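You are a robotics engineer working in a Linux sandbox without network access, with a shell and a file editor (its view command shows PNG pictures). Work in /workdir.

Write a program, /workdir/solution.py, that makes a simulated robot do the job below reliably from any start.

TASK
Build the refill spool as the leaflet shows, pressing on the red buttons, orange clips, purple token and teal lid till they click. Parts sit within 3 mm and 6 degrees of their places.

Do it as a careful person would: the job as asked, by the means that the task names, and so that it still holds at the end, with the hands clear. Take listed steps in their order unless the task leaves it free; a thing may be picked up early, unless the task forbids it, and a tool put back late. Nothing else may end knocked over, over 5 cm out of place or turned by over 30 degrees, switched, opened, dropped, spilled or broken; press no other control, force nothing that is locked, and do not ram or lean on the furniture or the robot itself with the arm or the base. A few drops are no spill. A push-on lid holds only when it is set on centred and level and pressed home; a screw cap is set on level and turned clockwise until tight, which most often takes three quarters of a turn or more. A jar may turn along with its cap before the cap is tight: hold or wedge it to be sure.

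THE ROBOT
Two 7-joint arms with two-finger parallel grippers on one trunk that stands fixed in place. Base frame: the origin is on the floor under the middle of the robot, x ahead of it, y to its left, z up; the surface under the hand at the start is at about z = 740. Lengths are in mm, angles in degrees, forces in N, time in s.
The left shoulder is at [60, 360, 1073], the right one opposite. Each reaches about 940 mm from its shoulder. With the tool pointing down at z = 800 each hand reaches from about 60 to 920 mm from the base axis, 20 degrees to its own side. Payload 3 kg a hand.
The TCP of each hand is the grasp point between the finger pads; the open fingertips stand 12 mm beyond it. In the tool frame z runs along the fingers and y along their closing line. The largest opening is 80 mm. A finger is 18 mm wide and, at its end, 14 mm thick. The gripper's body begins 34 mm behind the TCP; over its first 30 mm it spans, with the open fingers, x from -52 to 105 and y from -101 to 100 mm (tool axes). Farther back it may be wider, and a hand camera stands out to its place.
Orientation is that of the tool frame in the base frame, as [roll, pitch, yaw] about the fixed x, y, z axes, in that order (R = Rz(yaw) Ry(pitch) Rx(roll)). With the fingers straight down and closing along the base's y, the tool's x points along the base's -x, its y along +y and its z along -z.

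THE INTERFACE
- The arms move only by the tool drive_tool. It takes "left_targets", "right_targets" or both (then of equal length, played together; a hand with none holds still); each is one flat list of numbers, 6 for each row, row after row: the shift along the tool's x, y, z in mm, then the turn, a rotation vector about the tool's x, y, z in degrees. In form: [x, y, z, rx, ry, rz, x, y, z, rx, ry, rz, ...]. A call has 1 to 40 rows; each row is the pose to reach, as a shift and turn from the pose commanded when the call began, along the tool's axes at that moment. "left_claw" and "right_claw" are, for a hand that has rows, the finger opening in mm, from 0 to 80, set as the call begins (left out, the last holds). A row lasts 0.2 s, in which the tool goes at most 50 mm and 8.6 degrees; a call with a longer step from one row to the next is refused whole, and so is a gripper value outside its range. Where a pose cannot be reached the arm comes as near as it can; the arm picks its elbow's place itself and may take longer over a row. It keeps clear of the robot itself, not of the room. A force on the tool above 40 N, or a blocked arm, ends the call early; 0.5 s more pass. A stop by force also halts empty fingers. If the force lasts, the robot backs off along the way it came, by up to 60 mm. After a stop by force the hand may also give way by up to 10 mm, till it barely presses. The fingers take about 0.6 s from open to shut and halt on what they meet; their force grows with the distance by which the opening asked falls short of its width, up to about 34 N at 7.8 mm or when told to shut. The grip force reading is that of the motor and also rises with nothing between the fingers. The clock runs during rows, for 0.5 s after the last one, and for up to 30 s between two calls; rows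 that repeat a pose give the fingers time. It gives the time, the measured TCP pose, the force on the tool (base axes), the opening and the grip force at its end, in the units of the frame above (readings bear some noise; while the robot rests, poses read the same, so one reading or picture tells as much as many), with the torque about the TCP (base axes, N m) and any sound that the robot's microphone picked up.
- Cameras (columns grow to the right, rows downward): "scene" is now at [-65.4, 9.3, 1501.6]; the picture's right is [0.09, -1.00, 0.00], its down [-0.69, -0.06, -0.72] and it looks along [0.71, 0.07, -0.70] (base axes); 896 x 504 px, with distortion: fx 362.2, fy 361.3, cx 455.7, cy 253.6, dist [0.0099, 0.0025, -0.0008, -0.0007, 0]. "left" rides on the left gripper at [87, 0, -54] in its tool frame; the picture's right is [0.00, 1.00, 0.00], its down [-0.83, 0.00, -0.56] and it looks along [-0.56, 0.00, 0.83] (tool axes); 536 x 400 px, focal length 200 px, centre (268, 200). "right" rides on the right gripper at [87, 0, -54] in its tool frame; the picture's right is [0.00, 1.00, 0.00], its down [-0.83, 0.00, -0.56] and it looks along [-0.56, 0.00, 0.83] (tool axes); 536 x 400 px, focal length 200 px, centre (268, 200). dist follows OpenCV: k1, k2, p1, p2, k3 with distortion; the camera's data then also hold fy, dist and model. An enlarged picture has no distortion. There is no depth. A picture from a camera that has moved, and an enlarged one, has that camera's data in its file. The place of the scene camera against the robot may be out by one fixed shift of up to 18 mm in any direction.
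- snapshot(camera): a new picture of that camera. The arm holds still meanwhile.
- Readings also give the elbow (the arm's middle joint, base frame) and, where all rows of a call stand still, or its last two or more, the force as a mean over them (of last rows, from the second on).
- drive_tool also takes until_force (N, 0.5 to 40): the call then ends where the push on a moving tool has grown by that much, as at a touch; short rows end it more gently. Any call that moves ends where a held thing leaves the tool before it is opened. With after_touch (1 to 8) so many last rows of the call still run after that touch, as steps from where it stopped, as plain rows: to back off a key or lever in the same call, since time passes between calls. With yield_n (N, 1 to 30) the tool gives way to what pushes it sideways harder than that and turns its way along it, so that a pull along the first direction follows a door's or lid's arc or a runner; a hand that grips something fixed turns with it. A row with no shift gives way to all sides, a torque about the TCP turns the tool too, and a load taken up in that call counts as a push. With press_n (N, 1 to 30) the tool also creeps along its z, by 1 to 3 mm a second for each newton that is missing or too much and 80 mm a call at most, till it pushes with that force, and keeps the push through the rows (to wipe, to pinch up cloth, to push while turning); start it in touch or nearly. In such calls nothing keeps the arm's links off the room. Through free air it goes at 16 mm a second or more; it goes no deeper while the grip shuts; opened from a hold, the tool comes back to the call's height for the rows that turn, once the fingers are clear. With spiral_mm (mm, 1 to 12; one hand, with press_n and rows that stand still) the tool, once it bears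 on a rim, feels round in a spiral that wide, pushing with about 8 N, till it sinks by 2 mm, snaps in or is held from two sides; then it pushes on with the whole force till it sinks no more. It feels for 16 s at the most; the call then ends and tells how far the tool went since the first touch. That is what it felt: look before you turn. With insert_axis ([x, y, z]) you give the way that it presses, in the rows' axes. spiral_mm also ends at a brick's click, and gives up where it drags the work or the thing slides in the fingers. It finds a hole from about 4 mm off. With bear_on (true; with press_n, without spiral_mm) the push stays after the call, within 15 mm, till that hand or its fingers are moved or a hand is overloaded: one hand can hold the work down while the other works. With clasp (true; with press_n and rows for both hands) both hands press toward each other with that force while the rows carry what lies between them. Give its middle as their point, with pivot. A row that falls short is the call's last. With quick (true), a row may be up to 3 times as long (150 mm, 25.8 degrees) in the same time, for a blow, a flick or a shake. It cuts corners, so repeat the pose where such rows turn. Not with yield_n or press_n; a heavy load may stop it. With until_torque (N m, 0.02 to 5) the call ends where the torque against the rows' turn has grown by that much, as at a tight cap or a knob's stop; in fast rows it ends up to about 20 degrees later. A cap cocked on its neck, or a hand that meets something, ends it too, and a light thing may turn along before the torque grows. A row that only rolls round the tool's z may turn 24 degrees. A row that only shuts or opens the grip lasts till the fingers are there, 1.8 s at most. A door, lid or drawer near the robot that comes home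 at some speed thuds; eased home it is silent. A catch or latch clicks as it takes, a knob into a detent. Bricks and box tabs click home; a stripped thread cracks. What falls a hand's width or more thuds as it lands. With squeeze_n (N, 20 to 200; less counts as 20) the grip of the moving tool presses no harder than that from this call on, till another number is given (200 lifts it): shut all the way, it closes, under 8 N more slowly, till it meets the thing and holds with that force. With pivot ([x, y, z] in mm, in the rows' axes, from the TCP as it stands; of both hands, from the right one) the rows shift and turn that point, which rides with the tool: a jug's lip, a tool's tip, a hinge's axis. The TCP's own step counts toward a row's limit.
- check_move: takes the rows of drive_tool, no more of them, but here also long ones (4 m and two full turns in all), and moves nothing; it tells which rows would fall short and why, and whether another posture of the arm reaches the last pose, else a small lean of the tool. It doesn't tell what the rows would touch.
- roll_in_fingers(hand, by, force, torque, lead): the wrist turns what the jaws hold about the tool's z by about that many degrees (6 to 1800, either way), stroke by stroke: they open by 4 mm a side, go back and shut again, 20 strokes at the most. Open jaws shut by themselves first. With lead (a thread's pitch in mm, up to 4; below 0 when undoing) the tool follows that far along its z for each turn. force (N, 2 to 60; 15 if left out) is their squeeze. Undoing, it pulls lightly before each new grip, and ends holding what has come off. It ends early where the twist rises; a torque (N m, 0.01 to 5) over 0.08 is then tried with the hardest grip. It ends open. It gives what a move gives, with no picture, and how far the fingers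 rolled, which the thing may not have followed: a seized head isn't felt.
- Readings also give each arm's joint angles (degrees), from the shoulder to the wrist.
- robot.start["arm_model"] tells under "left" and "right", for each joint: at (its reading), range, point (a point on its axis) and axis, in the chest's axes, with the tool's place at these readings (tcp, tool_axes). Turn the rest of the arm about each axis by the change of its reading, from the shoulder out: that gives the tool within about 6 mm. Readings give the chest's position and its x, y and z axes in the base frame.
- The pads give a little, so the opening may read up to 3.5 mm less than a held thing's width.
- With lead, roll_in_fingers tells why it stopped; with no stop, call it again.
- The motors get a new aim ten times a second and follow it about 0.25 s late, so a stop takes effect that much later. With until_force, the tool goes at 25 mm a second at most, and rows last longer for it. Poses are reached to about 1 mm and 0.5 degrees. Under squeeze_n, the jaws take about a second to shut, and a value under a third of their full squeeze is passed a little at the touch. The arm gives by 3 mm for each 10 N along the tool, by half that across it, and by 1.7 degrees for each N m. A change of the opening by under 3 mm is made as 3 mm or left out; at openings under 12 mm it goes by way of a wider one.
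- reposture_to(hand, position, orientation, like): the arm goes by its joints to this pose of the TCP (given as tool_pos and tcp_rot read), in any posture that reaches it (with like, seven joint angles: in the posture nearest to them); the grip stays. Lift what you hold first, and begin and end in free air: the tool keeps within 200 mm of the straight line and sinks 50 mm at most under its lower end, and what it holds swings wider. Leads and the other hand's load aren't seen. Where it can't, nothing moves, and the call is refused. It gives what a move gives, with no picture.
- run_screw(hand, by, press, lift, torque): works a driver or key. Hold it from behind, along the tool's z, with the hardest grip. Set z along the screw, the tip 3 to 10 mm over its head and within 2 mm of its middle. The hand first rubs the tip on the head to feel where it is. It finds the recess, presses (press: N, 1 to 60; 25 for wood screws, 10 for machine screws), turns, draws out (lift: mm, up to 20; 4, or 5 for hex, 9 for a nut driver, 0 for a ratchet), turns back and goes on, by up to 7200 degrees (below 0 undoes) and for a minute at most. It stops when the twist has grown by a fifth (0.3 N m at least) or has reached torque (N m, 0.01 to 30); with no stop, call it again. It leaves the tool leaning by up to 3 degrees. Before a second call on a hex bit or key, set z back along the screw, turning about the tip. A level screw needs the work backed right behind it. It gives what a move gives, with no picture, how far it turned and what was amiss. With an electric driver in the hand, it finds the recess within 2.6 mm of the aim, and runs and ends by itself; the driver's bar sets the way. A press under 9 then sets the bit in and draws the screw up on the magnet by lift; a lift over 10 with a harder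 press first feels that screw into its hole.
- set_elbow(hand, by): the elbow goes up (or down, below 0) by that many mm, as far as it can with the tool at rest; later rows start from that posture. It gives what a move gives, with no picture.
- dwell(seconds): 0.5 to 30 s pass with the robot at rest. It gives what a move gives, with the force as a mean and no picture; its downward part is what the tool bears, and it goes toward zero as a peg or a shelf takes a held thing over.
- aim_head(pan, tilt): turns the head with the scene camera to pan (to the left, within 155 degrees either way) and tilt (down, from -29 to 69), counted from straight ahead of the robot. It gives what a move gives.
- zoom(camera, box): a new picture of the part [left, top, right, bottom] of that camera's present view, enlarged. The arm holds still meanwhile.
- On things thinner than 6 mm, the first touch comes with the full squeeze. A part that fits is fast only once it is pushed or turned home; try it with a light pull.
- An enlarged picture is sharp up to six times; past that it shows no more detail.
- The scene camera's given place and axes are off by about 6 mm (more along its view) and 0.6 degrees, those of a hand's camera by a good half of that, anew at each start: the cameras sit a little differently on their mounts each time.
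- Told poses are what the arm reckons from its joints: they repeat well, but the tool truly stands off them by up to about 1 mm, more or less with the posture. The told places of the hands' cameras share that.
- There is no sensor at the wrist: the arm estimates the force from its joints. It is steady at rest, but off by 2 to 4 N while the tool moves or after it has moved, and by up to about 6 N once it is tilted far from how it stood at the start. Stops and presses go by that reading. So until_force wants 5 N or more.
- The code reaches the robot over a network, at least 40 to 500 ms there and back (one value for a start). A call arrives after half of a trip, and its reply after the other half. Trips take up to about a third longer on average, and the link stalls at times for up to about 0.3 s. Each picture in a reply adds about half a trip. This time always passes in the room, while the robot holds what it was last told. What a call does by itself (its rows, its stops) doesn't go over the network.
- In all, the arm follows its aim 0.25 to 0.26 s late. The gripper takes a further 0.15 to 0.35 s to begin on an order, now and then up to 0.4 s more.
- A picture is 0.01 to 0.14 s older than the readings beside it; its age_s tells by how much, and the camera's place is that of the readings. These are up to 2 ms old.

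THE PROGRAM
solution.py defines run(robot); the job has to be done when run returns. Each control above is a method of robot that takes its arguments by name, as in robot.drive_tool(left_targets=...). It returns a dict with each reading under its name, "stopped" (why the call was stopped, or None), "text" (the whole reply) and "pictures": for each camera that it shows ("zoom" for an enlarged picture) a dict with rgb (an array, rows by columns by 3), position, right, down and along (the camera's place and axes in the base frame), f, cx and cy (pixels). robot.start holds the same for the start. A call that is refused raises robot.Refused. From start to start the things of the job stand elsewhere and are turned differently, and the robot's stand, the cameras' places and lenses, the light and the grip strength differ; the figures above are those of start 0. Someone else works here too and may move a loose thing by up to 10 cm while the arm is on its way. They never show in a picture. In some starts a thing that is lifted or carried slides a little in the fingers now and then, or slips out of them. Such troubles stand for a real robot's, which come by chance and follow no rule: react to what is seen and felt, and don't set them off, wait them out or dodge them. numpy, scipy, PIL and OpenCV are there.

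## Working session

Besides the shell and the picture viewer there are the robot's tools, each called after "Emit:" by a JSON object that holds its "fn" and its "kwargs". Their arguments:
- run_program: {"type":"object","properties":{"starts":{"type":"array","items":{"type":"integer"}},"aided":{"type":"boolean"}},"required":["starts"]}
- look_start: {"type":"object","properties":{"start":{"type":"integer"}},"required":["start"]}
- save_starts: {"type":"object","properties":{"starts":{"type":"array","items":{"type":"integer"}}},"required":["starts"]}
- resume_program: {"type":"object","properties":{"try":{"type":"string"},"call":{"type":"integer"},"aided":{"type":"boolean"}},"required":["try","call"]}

Start 0 reads:
t: 0.0
left_tool_pos: [503.0, 209.0, 1000.0]
left_tcp_rot: [-180.0, 0.0, 179.9]
left_contact_force: [0.0, 0.0, 0.0]
left_ft_torque: [0.0, 0.0, 0.0]
left_width: 80.0
left_gripper_force: 0.0
left_joint angles: [12.9, -8.3, 5.8, 139.4, 1.1, 48.9, 17.9]
left_elbow: [93.1, 344.1, 1398.1]
right_tool_pos: [595.5, -276.9, 999.5]
right_tcp_rot: [-180.0, -0.1, -180.0]
right_contact_force: [0.0, 0.0, 0.0]
right_ft_torque: [0.0, 0.0, 0.0]
right_width: 80.0
right_gripper_force: 0.2
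right_joint angles: [5.7, 3.8, 3.1, 125.0, -0.3, 51.3, 9.0]
right_elbow: [162.0, -344.9, 1382.8]
chest position: [-0.2, 0.0, 1072.9]
chest axes: [[1.0, -0.0004, 0.0], [0.0004, 1.0, 0.0], [0.0, 0.0, 1.0]]
head pan, tilt: [5.4, 44.2]
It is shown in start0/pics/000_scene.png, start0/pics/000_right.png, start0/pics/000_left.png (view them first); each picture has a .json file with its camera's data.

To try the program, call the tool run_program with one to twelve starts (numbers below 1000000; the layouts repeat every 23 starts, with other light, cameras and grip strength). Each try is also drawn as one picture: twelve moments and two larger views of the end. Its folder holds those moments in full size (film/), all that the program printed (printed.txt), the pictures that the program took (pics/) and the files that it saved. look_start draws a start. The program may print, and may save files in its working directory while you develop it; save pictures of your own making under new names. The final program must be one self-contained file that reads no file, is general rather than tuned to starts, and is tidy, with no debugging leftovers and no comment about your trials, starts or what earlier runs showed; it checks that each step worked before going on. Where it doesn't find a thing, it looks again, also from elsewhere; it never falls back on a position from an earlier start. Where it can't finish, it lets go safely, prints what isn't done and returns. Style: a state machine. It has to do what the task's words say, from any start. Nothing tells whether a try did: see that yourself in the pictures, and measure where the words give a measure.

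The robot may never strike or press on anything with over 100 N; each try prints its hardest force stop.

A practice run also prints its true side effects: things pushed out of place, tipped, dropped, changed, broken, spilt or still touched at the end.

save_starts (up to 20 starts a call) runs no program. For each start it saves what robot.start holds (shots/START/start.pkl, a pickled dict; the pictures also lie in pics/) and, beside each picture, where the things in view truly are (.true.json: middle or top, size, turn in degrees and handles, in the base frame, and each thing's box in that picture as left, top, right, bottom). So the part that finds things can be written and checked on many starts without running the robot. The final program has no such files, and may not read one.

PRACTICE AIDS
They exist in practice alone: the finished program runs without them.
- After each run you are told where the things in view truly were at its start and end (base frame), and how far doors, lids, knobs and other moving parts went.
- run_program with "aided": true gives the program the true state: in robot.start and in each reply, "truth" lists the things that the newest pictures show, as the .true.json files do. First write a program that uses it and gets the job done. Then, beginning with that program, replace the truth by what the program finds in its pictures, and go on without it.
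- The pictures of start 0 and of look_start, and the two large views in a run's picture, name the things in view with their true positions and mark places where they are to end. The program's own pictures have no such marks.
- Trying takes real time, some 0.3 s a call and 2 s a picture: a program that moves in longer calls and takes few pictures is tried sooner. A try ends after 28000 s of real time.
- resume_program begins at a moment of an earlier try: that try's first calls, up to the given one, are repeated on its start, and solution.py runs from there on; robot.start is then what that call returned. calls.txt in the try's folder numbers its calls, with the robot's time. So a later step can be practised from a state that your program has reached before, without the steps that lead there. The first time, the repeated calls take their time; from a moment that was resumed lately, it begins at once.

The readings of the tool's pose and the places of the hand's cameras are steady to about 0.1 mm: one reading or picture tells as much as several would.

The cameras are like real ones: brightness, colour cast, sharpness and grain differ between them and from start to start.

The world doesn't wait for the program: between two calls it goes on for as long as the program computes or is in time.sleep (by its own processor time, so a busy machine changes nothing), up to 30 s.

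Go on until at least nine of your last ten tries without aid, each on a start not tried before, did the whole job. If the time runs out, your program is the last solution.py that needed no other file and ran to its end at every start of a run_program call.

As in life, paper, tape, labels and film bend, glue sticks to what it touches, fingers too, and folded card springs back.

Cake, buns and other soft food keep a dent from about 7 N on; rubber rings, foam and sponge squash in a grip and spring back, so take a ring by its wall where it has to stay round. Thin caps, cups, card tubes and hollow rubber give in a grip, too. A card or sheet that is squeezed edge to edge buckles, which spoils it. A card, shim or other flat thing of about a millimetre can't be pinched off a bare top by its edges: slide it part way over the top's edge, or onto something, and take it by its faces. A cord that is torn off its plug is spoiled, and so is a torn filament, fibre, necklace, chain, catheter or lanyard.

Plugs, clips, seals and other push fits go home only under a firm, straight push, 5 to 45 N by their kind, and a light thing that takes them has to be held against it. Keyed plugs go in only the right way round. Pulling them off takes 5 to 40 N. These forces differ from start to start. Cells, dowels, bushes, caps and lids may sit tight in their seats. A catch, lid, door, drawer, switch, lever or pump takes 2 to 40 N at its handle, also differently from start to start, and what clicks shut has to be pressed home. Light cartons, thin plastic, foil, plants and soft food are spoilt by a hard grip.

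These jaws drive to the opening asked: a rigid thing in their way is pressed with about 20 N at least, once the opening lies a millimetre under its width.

```bash
cd /workdir; ls -laR . | head -50; cat start0/pics/*.json; nproc; free -g; python3 -c "import cv2, scipy, numpy, sys; print(cv2.__version__, scipy.__version__, numpy.__version__, sys.version)"
```

```text
.:
total 16
drwxr-xr-x  4 agent agent 4096 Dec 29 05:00 .
drwxr-xr-x 22 root  root  4096 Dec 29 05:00 ..
drwxr-xr-x  2 agent agent 4096 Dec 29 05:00 pics
drwxr-xr-x  3 agent agent 4096 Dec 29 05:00 start0

./pics:
total 8
drwxr-xr-x 2 agent agent 4096 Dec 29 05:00 .
drwxr-xr-x 4 agent agent 4096 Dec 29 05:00 ..

./start0:
total 12
drwxr-xr-x 3 agent agent 4096 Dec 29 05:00 .
drwxr-xr-x 4 agent agent 4096 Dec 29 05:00 ..
drwxr-xr-x 2 agent agent 4096 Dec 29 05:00 pics

./start0/pics:
total 1204
drwxr-xr-x 2 agent agent   4096 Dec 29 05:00 .
drwxr-xr-x 3 agent agent   4096 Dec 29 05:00 ..
-rw-r--r-- 1 agent agent    191 Jan  1  1970 000_left.json
-rw-r--r-- 1 agent agent 314005 Jan  1  1970 000_left.png
-rw-r--r-- 1 agent agent    193 Jan  1  1970 000_right.json
-rw-r--r-- 1 agent agent 290924 Jan  1  1970 000_right.png
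-rw-r--r-- 1 agent agent    271 Jan  1  1970 000_scene.json
-rw-r--r-- 1 agent agent 600206 Jan  1  1970 000_scene.png
{"position": [416.3, 208.4, 1053.4], "right": [-0.0013, 1.0, 0.001], "down": [0.8269, 0.0005, 0.5624], "along": [0.5624, 0.0016, -0.8269], "f": 199.9, "cx": 268.0, "cy": 200.0, "age_s": 0.03}{"position": [509.5, -276.2, 1053.6], "right": [-0.0028, 1.0, 0.0008], "down": [0.8275, 0.0018, 0.5615], "along": [0.5615, 0.0023, -0.8275], "f": 199.9, "cx": 268.0, "cy": 200.0, "age_s": 0.04}{"position": [-65.4, 9.3, 1501.6], "right": [0.093, -0.9957, 0.0], "down": [-0.6941, -0.0648, -0.717], "along": [0.7139, 0.0667, -0.6971], "f": 362.2, "cx": 455.7, "cy": 253.6, "fy": 361.3, "dist": [0.0099, 0.0025, -0.0008, -0.0007, 0], "model": "radial", "age_s": 0.025}2
               total        used        free      shared  buff/cache   available
Mem:               3           0           3           0           0           3
Swap:              0           0           0
4.12.0 1.16.1 2.3.5 3.13.15 (main, Aug  5 2026, 12:25:43) [GCC 15.3.0]
```

View /workdir/start0/pics/000_scene.png

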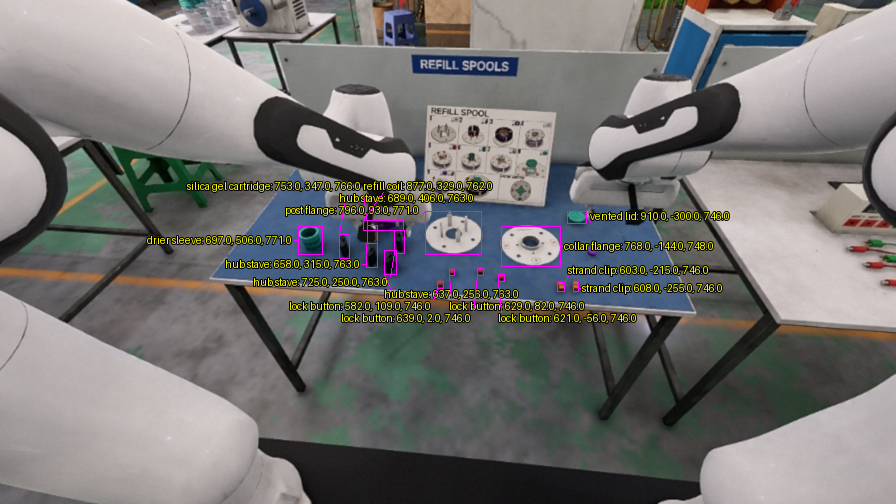

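View /workdir/start0/pics/000_right.png

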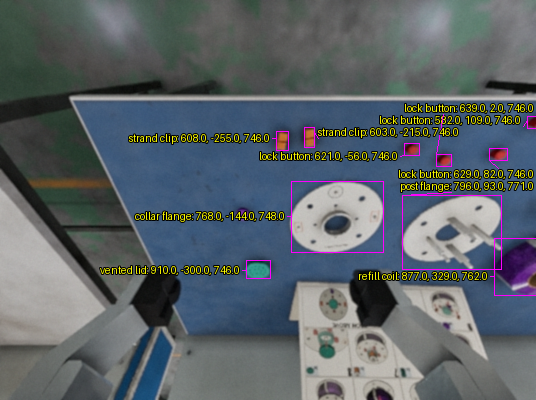

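View /workdir/start0/pics/000_left.png

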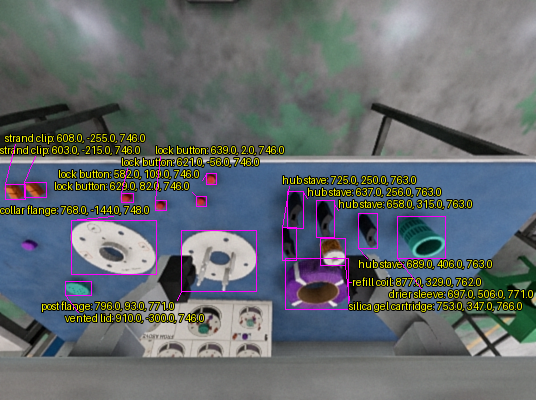

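```bash
cd /workdir; cat > solution.py <<'EOF'
import numpy as np, json
from PIL import Image
def run(robot):
    print(robot.start.keys())
    print(robot.start.get('truth'))
    print(robot.start['arm_model'])
    print(robot.start['text'])
    for i,box in enumerate([[415,95,565,215],[425,100,495,150],[490,105,560,155],[422,140,492,190],[488,145,558,195],[420,165,490,215],[485,165,555,215],[420,200,490,260],[495,215,570,275],[290,200,410,290],[425,255,515,300],[540,200,610,300]]):
        r=robot.zoom(camera='scene',box=box)
        p=r['pictures']['zoom']
        print(box,p['rgb'].shape,{k:v for k,v in p.items() if k!='rgb'})
    print(r['text'])
EOF
```

```text
(no output)
```

Emit:
{"fn": "run_program", "kwargs": {"starts": [0], "aided": true}}

```text
start 0: the program ran to its end; ended at 1 s after 12 calls; force stops 0; side effects: none; picture: runs/001_start0/film.png
truly, at the start (base frame, mm): post flange middle [796.0, 93.0, 771.0], turned -66.0 degrees; hub stave middle [725.0, 250.0, 763.0], turned -71.0 degrees; hub stave middle [658.0, 315.0, 763.0], turned -89.0 degrees; hub stave middle [637.0, 256.0, 763.0], turned -97.0 degrees; hub stave middle [689.0, 406.0, 763.0], turned -74.0 degrees; refill coil middle [877.0, 329.0, 762.0], turned -92.0 degrees; collar flange middle [768.0, -144.0, 748.0], turned -79.0 degrees; drier sleeve middle [697.0, 506.0, 771.0], turned -104.0 degrees; silica gel cartridge middle [753.0, 347.0, 766.0], turned -80.0 degrees; lock button middle [629.0, 82.0, 746.0], turned -85.0 degrees; lock button middle [582.0, 109.0, 746.0], turned -96.0 degrees; lock button middle [621.0, -56.0, 746.0], turned -130.0 degrees; lock button middle [639.0, 2.0, 746.0], turned -60.0 degrees; vented lid middle [910.0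, -300.0, 746.0], turned -74.0 degrees; strand clip middle [603.0, -215.0, 746.0], turned -81.0 degrees; strand clip middle [608.0, -255.0, 746.0], turned -99.0 degrees
truly, at the end (base frame, mm): post flange middle [796.0, 93.0, 771.0], turned -66.0 degrees; hub stave middle [725.0, 250.0, 763.0], turned -71.0 degrees; hub stave middle [658.0, 315.0, 763.0], turned -89.0 degrees; hub stave middle [637.0, 256.0, 763.0], turned -97.0 degrees; hub stave middle [689.0, 406.0, 763.0], turned -74.0 degrees; refill coil middle [877.0, 329.0, 762.0], turned -92.0 degrees; collar flange middle [768.0, -144.0, 748.0], turned -79.0 degrees; drier sleeve middle [697.0, 506.0, 771.0], turned -104.0 degrees; silica gel cartridge middle [753.0, 347.0, 766.0], turned -80.0 degrees; lock button middle [629.0, 82.0, 746.0], turned -85.0 degrees; lock button middle [582.0, 109.0, 746.0], turned -96.0 degrees; lock button middle [621.0, -56.0, 746.0], turned -130.0 degrees; lock button middle [639.0, 2.0, 746.0], turned -60.0 degrees; vented lid middle [910.0, -300.0, 746.0], turned -74.0 degrees; strand clip middle [603.0, -215.0, 746.0], turned -81.0 degrees; strand clip middle [608.0, -255.0, 746.0], turned -99.0 degrees
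4.5, 'age_s': 0.044}
[422, 140, 492, 190] (506, 896, 3) {'position': array([ -65.4,    9.2, 1501.6]), 'right': array([ 0.0934, -0.9956,  0.    ]), 'down': array([-0.694 , -0.0651, -0.717 ]), 'along': array([ 0.7139,  0.067 , -0.6971]), 'f': 3663.0, 'cx': 434.5, 'cy': 1149.7, 'age_s': 0.021}
[488, 145, 558, 195] (506, 896, 3) {'position': array([ -65.4,    9.2, 1501.6]), 'right': array([ 0.0934, -0.9956,  0.    ]), 'down': array([-0.694 , -0.0651, -0.717 ]), 'along': array([ 0.7139,  0.067 , -0.6971]), 'f': 3657.2, 'cx': -231.2, 'cy': 1097.7, 'age_s': 0.041}
[420, 165, 490, 215] (506, 896, 3) {'position': array([ -65.4,    9.2, 1501.6]), 'right': array([ 0.0934, -0.9956,  0.    ]), 'down': array([-0.694 , -0.0651, -0.717 ]), 'along': array([ 0.7139,  0.067 , -0.6971]), 'f': 3663.0, 'cx': 454.8, 'cy': 896.9, 'age_s': 0.027}
[485, 165, 555, 215] (506, 896, 3) {'position': array([ -65.4,    9.2, 1501.6]), 'right': array([ 0.0934, -0.9956,  0.    ]), 'down': array([-0.694 , -0.0651, -0.717 ]), 'along': array([ 0.7139,  0.067 , -0.6971]), 'f': 3657.2, 'cx': -201.3, 'cy': 895.4, 'age_s': 0.037}
[420, 200, 490, 260] (506, 896, 3) {'position': array([ -65.4,    9.2, 1501.6]), 'right': array([ 0.0934, -0.9956,  0.    ]), 'down': array([-0.694 , -0.0651, -0.717 ]), 'along': array([ 0.7139,  0.067 , -0.6971]), 'f': 3047.7, 'cx': 453.7, 'cy': 451.6, 'age_s': 0.024}
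[495, 215, 570, 275] (506, 896, 3) {'position': array([ -65.4,    9.2, 1501.6]), 'right': array([ 0.0934, -0.9956,  0.    ]), 'down': array([-0.694 , -0.0651, -0.717 ]), 'along': array([ 0.7139,  0.067 , -0.6971]), 'f': 3043.6, 'cx': -197.1, 'cy': 325.1, 'age_s': 0.02}
[290, 200, 410, 290] (506, 896, 3) {'position': array([ -65.4,    9.2, 1501.6]), 'right': array([ 0.0934, -0.9956,  0.    ]), 'down': array([-0.694 , -0.0651, -0.717 ]), 'along': array([ 0.7138,  0.067 , -0.6971]), 'f': 2031.8, 'cx': 1039.3, 'cy': 301.0, 'age_s': 0.04}
[425, 255, 515, 300] (506, 896, 3) {'position': array([ -65.4,    9.2, 1501.6]), 'right': array([ 0.0934, -0.9956,  0.    ]), 'down': array([-0.694 , -0.0651, -0.717 ]), 'along': array([ 0.7139,  0.067 , -0.6971]), 'f': 3607.0, 'cx': 305.5, 'cy': 13.7, 'age_s': 0.05}
[540, 200, 610, 300] (506, 896, 3) {'position': array([ -65.4,    9.2, 1501.6]), 'right': array([ 0.0934, -0.9956,  0.    ]), 'down': array([-0.694 , -0.0651, -0.717 ]), 'along': array([ 0.7139,  0.067 , -0.6971]), 'f': 1827.1, 'cx': -153.5, 'cy': 270.7, 'age_s': 0.037}
5.04 times; it has an f, cx and cy of its own
```

Emit:
{"fn": "save_starts", "kwargs": {"starts": [0,1,2,3,4,5,6,7,8,9,10,11]}}

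```text
shots/0: start.pkl, pics/000_scene.true.json, pics/000_right.true.json, pics/000_left.true.json
shots/1: start.pkl, pics/000_scene.true.json, pics/000_right.true.json, pics/000_left.true.json
shots/2: start.pkl, pics/000_scene.true.json, pics/000_right.true.json, pics/000_left.true.json
shots/3: start.pkl, pics/000_scene.true.json, pics/000_right.true.json, pics/000_left.true.json
shots/4: start.pkl, pics/000_scene.true.json, pics/000_right.true.json, pics/000_left.true.json
shots/5: start.pkl, pics/000_scene.true.json, pics/000_right.true.json, pics/000_left.true.json
shots/6: start.pkl, pics/000_scene.true.json, pics/000_right.true.json, pics/000_left.true.json
shots/7: start.pkl, pics/000_scene.true.json, pics/000_right.true.json, pics/000_left.true.json
shots/8: start.pkl, pics/000_scene.true.json, pics/000_right.true.json, pics/000_left.true.json
shots/9: start.pkl, pics/000_scene.true.json, pics/000_right.true.json, pics/000_left.true.json
shots/10: start.pkl, pics/000_scene.true.json, pics/000_right.true.json, pics/000_left.true.json
shots/11: start.pkl, pics/000_scene.true.json, pics/000_right.true.json, pics/000_left.true.json
```

```bash
cd /workdir; ls -R runs/001_start0; head -c 9000 runs/001_start0/printed.txt; cat runs/001_start0/calls.txt; cat shots/0/pics/000_scene.true.json
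```

```text
runs/001_start0:
calls.txt
film
film.png
pics
printed.txt
solution.py

runs/001_start0/film:
00_0s.png
01_0s.png
02_0s.png
03_0s.png
04_0s.png
05_0s.png
06_1s.png
07_1s.png
08_1s.png
09_1s.png
10_1s.png
11_1s.png

runs/001_start0/pics:
000_left.json
000_left.png
000_right.json
000_right.png
000_scene.json
000_scene.png
001_zoom.json
001_zoom.png
002_zoom.json
002_zoom.png
003_zoom.json
003_zoom.png
004_zoom.json
004_zoom.png
005_zoom.json
005_zoom.png
006_zoom.json
006_zoom.png
007_zoom.json
007_zoom.png
008_zoom.json
008_zoom.png
009_zoom.json
009_zoom.png
010_zoom.json
010_zoom.png
011_zoom.json
011_zoom.png
012_zoom.json
012_zoom.png
dict_keys(['stopped', 'text', 't', 'left_tool_pos', 'left_tcp_rot', 'left_contact_force', 'left_ft_torque', 'left_width', 'left_gripper_force', 'left_joint angles', 'left_elbow', 'right_tool_pos', 'right_tcp_rot', 'right_contact_force', 'right_ft_torque', 'right_width', 'right_gripper_force', 'right_joint angles', 'right_elbow', 'chest position', 'chest axes', 'head pan, tilt', 'truth', 'pictures', 'arm_model'])
[{'name': 'post flange', 'centre': [796.0, 93.0, 771.0], 'size': [176.0, 176.0, 62.0], 'yaw': -66.0, 'tilt': 0, 'foot_top_z': [740.0, 802.0]}, {'name': 'hub stave', 'centre': [725.0, 250.0, 763.0], 'size': [21.0, 56.0, 46.0], 'yaw': -71.0, 'tilt': 0, 'foot_top_z': [740.0, 786.0]}, {'name': 'hub stave', 'centre': [658.0, 315.0, 763.0], 'size': [21.0, 56.0, 46.0], 'yaw': -89.0, 'tilt': 0, 'foot_top_z': [740.0, 786.0]}, {'name': 'hub stave', 'centre': [637.0, 256.0, 763.0], 'size': [21.0, 56.0, 46.0], 'yaw': -97.0, 'tilt': 0, 'foot_top_z': [740.0, 786.0]}, {'name': 'hub stave', 'centre': [689.0, 406.0, 763.0], 'size': [21.0, 56.0, 46.0], 'yaw': -74.0, 'tilt': 0, 'foot_top_z': [740.0, 786.0]}, {'name': 'refill coil', 'centre':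 [877.0, 329.0, 762.0], 'size': [156.0, 156.0, 44.0], 'yaw': -92.0, 'tilt': 0, 'foot_top_z': [740.0, 784.0]}, {'name': 'collar flange', 'centre': [768.0, -144.0, 748.0], 'size': [176.0, 176.0, 16.0], 'yaw': -79.0, 'tilt': 0, 'foot_top_z': [740.0, 756.0]}, {'name': 'drier sleeve', 'centre': [697.0, 506.0, 771.0], 'size': [56.0, 56.0, 62.0], 'yaw': -104.0, 'tilt': 0, 'foot_top_z': [740.0, 802.0]}, {'name': 'silica gel cartridge', 'centre': [753.0, 347.0, 766.0], 'size': [43.0, 43.0, 53.0], 'yaw': -80.0, 'tilt': 0, 'foot_top_z': [740.0, 793.0]}, {'name': 'lock button', 'centre': [629.0, 82.0, 746.0], 'size': [15.0, 15.0, 13.0], 'yaw': -85.0, 'tilt': 0, 'foot_top_z': [740.0, 753.0]}, {'name': 'lock button', 'centre': [582.0, 109.0, 746.0], 'size': [15.0, 15.0, 13.0], 'yaw': -96.0, 'tilt': 0, 'foot_top_z': [740.0, 753.0]}, {'name': 'lock button', 'centre': [621.0, -56.0, 746.0], 'size': [15.0, 15.0, 13.0], 'yaw': -130.0, 'tilt': 0, 'foot_top_z': [740.0, 753.0]}, {'name': 'lock button', 'centre': [639.0, 2.0, 746.0], 'size': [15.0, 15.0, 13.0], 'yaw': -60.0, 'tilt': 0, 'foot_top_z': [740.0, 753.0]}, {'name': 'vented lid', 'centre': [910.0, -300.0, 746.0], 'size': [56.0, 56.0, 13.0], 'yaw': -74.0, 'tilt': 0, 'foot_top_z': [740.0, 753.0]}, {'name': 'strand clip', 'centre': [603.0, -215.0, 746.0], 'size': [12.0, 24.0, 13.0], 'yaw': -81.0, 'tilt': 0, 'foot_top_z': [740.0, 753.0]}, {'name': 'strand clip', 'centre': [608.0, -255.0, 746.0], 'size': [12.0, 24.0, 13.0], 'yaw': -99.0, 'tilt': 0, 'foot_top_z': [740.0, 753.0]}]
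{'left': {'at': [12.94, -8.28, 5.82, 139.38, 1.1, 48.87, 17.93], 'range': [[-164.0, 164.0], [-99.0, 99.0], [-164.0, 164.0], [6.0, 174.0], [-164.0, 164.0], [-33.0, 179.0], [-209.0, 119.0]], 'point': [[60.0, 360.0, 0.0], [60.0, 360.0, 0.0], [15.6, 370.2, 312.7], [92.9, 343.9, 324.5], [419.1, 236.4, 134.0], [419.1, 236.4, 134.0], [502.8, 209.3, 27.0]], 'axis': [[0.0, 0.0, -1.0], [0.2239, 0.9746, 0.0], [0.1404, -0.0323, -0.9896], [0.3205, 0.9471, 0.0146], [-0.7164, 0.2323, 0.6579], [0.3085, 0.9512, 0.0001], [0.0001, -0.0001, 1.0]], 'slides': [False, False, False, False, False, False, False], 'tcp': [502.8, 209.3, -73.0], 'tool_axes': [[-1.0, 0.0006, 0.0001], [0.0006, 1.0, 0.0001], [-0.0001, 0.0001, -1.0]]}, 'right': {'at': [5.72, 3.82, 3.14, 124.97, -0.27, 51.28, 8.99], 'range': [[-164.0, 164.0], [-99.0, 99.0], [-164.0, 164.0], [6.0, 174.0], [-164.0, 164.0], [-33.0, 179.0], [-209.0, 119.0]], 'point': [[60.0, -360.0, 0.0], [60.0, -360.0, 0.0], [81.0, -357.9, 315.3], [162.3, -345.2, 309.8], [509.0, -290.5, 133.5], [509.0, -290.5, 133.5], [595.8, -276.7, 26.4]], 'axis': [[0.0, 0.0, 1.0], [-0.0997, 0.995, 0.0], [0.0664, 0.0067, 0.9978], [-0.154, 0.9881, 0.0037], [0.7698, 0.1223, -0.6265], [-0.1568, 0.9876, 0.0], [-0.0013, -0.0002, -1.0]], 'slides': [False, False, False, False, False, False, False], 'tcp': [595.7, -276.8, -73.6], 'tool_axes': [[-1.0, -0.0007, 0.0013], [-0.0007, 1.0, -0.0002], [-0.0013, -0.0002, -1.0]]}}
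t: 0.0
left_tool_pos: [503.0, 209.0, 1000.0]
left_tcp_rot: [-180.0, 0.0, 179.9]
left_contact_force: [0.0, 0.0, 0.0]
left_ft_torque: [0.0, 0.0, 0.0]
left_width: 80.0
left_gripper_force: 0.0
left_joint angles: [12.9, -8.3, 5.8, 139.4, 1.1, 48.9, 17.9]
left_elbow: [93.1, 344.1, 1398.1]
right_tool_pos: [595.5, -276.9, 999.5]
right_tcp_rot: [-180.0, -0.1, -180.0]
right_contact_force: [0.0, 0.0, 0.0]
right_ft_torque: [0.0, 0.0, 0.0]
right_width: 80.0
right_gripper_force: 0.2
right_joint angles: [5.7, 3.8, 3.1, 125.0, -0.3, 51.3, 9.0]
right_elbow: [162.0, -344.9, 1382.8]
chest position: [-0.2, 0.0, 1072.9]
chest axes: [[1.0, -0.0004, 0.0], [0.0004, 1.0, 0.0], [0.0, 0.0, 1.0]]
head pan, tilt: [5.4, 44.2]
[415, 95, 565, 215] (506, 896, 3) {'position': array([ -65.4,    9.2, 1501.6]), 'right': array([ 0.0934, -0.9956,  0.    ]), 'down': array([-0.694 , -0.0651, -0.717 ]), 'along': array([ 0.7139,  0.067 , -0.6971]), 'f': 1526.9, 'cx': 303.3, 'cy': 668.3, 'age_s': 0.038}
[425, 100, 495, 150] (506, 896, 3) {'position': array([ -65.4,    9.3, 1501.6]), 'right': array([ 0.0934, -0.9956,  0.    ]), 'down': array([-0.694 , -0.0651, -0.717 ]), 'along': array([ 0.7138,  0.067 , -0.6971]), 'f': 3668.9, 'cx': 404.1, 'cy': 1555.7, 'age_s': 0.024}
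[490, 105, 560, 155] (506, 896, 3) {'position': array([ -65.4,    9.2, 1501.6]), 'right': array([ 0.0934, -0.9956,  0.    ]), 'down': array([-0.694 , -0.0651, -0.717 ]), 'along': array([ 0.7139,  0.067 , -0.6971]), 'f': 3668.9, 'cx': -253.3, 'cy': 1504.5, 'age_s': 0.044}
[422, 140, 492, 190] (506, 896, 3) {'position': array([ -65.4,    9.2, 1501.6]), 'right': array([ 0.0934, -0.9956,  0.    ]), 'down': array([-0.694 , -0.0651, -0.717 ]), 'along': array([ 0.7139,  0.067 , -0.6971]), 'f': 3663.0, 'cx': 434.5, 'cy': 1149.7, 'age_s': 0.021}
[488, 145, 558, 195] (506, 896, 3) {'position': array([ -65.4,    9.2, 1501.6]), 'right': array([ 0.0934, -0.9956,  0.    ]), 'down': array([-0.694 , -0.0651, -0.717 ]), 'along': array([ 0.7139,  0.067 , -0.6971]), 'f': 3657.2, 'cx': -231.2, 'cy': 1097.7, 'age_s': 0.041}
[420, 165, 490, 215] (506, 896, 3) {'position': array([ -65.4,    9.2, 1501.6]), 'right': array([ 0.0934, -0.9956,  0.    ]), 'down': array([-0.694 , -0.0651, -0.717 ]), 'along': array([ 0.7139,  0.067 , -0.6971]), 'f': 3663.0, 'cx': 454.8, 'cy': 896.9, 'age_s': 0.027}
[485, 165, 555, 215] (506, 896, 3) {'position': array([ -65.4,    9.2, 1501.6]), 'right': array([ 0.0934, -0.9956,  0.    ]), 'down': array([-0.694 , -0.0651, -0.717 ]), 'along': array([ 0.7139,  0.067 , -0.6971]), 'f': 3657.2, 'cx': -201.3, 'cy': 895.4, 'age_s': 0.037}
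[420, 200, 490, 260] (506, 896, 3) {'position': array([ -65.4,    9.2, 1501.6]), 'right': array([ 0.0934, -0.9956,  0.    ]), 'down': array([-0.694 , -0.0651, -0.717 ]), 'along': array([ 0.7139,  0.067 , -0.6971]), 'f': 3047.7, 'cx': 453.7, 'cy': 451.6, 'age_s': 0.024}
[495, 215, 570, 275] (506, 896, 3) {'position': array([ -65.4,    9.2, 1501.6]), 'right': array([ 0.0934, -0.9956,  0.    ]), 'down': array([-0.694 , -0.0651, -0.717 ]), 'along': array([ 0.7139,  0.067 , -0.6971]), 'f': 3043.6, 'cx': -197.1, 'cy': 325.1, 'age_s': 0.02}
[290, 200, 410, 290] (506, 896, 3) {'position': array([ -65.4,    9.2, 1501.6]), 'right': array([ 0.0934, -0.9956,  0.    ]), 'down': array([-0.694 , -0.0651, -0.717 ]), 'along': array([ 0.7138,  0.067 , -0.6971]), 'f': 2031.8, 'cx': 1039.3, 'cy': 301.0, 'age_s': 0.04}
[425, 255, 515, 300] (506, 896, 3) {'position': array([ -65.4,    9.2, 1501.6]), 'right': array([ 0.0934, -0.9956,  0.    ]), 'down': array([-0.694 , -0.0651, -0.717 ]), 'along': array([ 0.7139,  0.067 , -0.6971]), 'f': 3607.0, 'cx': 305.5, 'cy': 13.7, 'age_s': 0.05}
[540, 200, 610, 300] (506, 896, 3) {'position': array([ -65.4,    9.2, 1501.6]), 'right': array([ 0.0934, -0.9956,  0.    ]), 'down': array([-0.694 , -0.0651, -0.717 ]), 'along': array([ 0.7139,  0.067 , -0.6971]), 'f': 1827.1, 'cx': -153.5, 'cy': 270.7, 'age_s': 0.037}
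5.04 times; it has an f, cx and cy of its own
1 0.1 s zoom
2 0.2 s zoom
3 0.3 s zoom
4 0.4 s zoom
5 0.6 s zoom
6 0.7 s zoom
7 0.8 s zoom
8 0.9 s zoom
9 1.0 s zoom
10 1.1 s zoom
11 1.3 s zoom
12 1.4 s zoom
{"time_s": 0.0, "things": [{"name": "post flange", "centre": [796.0, 93.0, 771.0], "size": [176.0, 176.0, 62.0], "yaw": -66.0, "tilt": 0, "foot_top_z": [740.0, 802.0], "box": [425, 211, 481, 254]}, {"name": "hub stave", "centre": [725.0, 250.0, 763.0], "size": [21.0, 56.0, 46.0], "yaw": -71.0, "tilt": 0, "foot_top_z": [740.0, 786.0], "box": [394, 230, 404, 253]}, {"name": "hub stave", "centre": [658.0, 315.0, 763.0], "size": [21.0, 56.0, 46.0], "yaw": -89.0, "tilt": 0, "foot_top_z": [740.0, 786.0], "box": [366, 243, 377, 267]}, {"name": "hub stave", "centre": [637.0, 256.0, 763.0], "size": [21.0, 56.0, 46.0], "yaw": -97.0, "tilt": 0, "foot_top_z": [740.0, 786.0], "box": [384, 250, 396, 274]}, {"name": "hub stave", "centre": [689.0, 406.0, 763.0], "size": [21.0, 56.0, 46.0], "yaw": -74.0, "tilt": 0, "foot_top_z": [740.0, 786.0], "box": [339, 234, 349, 258]}, {"name": "refill coil", "centre": [877.0, 329.0, 762.0], "size": [156.0, 156.0, 44.0], "yaw": -92.0, "tilt": 0, "foot_top_z": [740.0, 784.0], "box": [363, 220, 403, 230]}, {"name": "collar flange", "centre": [768.0, -144.0, 748.0], "size": [176.0, 176.0, 16.0], "yaw": -79.0, "tilt": 0, "foot_top_z": [740.0, 756.0], "box": [501, 226, 560, 266]}, {"name": "drier sleeve", "centre": [697.0, 506.0, 771.0], "size": [56.0, 56.0, 62.0], "yaw": -104.0, "tilt": 0, "foot_top_z": [740.0, 802.0], "box": [298, 226, 322, 254]}, {"name": "silica gel cartridge", "centre": [753.0, 347.0, 766.0], "size": [43.0, 43.0, 53.0], "yaw": -80.0, "tilt": 0, "foot_top_z": [740.0, 793.0], "box": [367, 225, 377, 243]}, {"name": "lock button", "centre":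 [629.0, 82.0, 746.0], "size": [15.0, 15.0, 13.0], "yaw": -85.0, "tilt": 0, "foot_top_z": [740.0, 753.0], "box": [449, 269, 454, 275]}, {"name": "lock button", "centre": [582.0, 109.0, 746.0], "size": [15.0, 15.0, 13.0], "yaw": -96.0, "tilt": 0, "foot_top_z": [740.0, 753.0], "box": [437, 281, 443, 288]}, {"name": "lock button", "centre": [621.0, -56.0, 746.0], "size": [15.0, 15.0, 13.0], "yaw": -130.0, "tilt": 0, "foot_top_z": [740.0, 753.0], "box": [498, 274, 504, 281]}, {"name": "lock button", "centre": [639.0, 2.0, 746.0], "size": [15.0, 15.0, 13.0], "yaw": -60.0, "tilt": 0, "foot_top_z": [740.0, 753.0], "box": [477, 268, 483, 275]}, {"name": "vented lid", "centre": [910.0, -300.0, 746.0], "size": [56.0, 56.0, 13.0], "yaw": -74.0, "tilt": 0, "foot_top_z": [740.0, 753.0], "box": [567, 211, 586, 223]}, {"name": "strand clip", "centre": [603.0, -215.0, 746.0], "size": [12.0, 24.0, 13.0], "yaw": -81.0, "tilt": 0, "foot_top_z": [740.0, 753.0], "box": [557, 282, 564, 291]}, {"name": "strand clip", "centre": [608.0, -255.0, 746.0], "size": [12.0, 24.0, 13.0], "yaw": -99.0, "tilt": 0, "foot_top_z": [740.0, 753.0], "box": [573, 281, 578, 291]}]}
```

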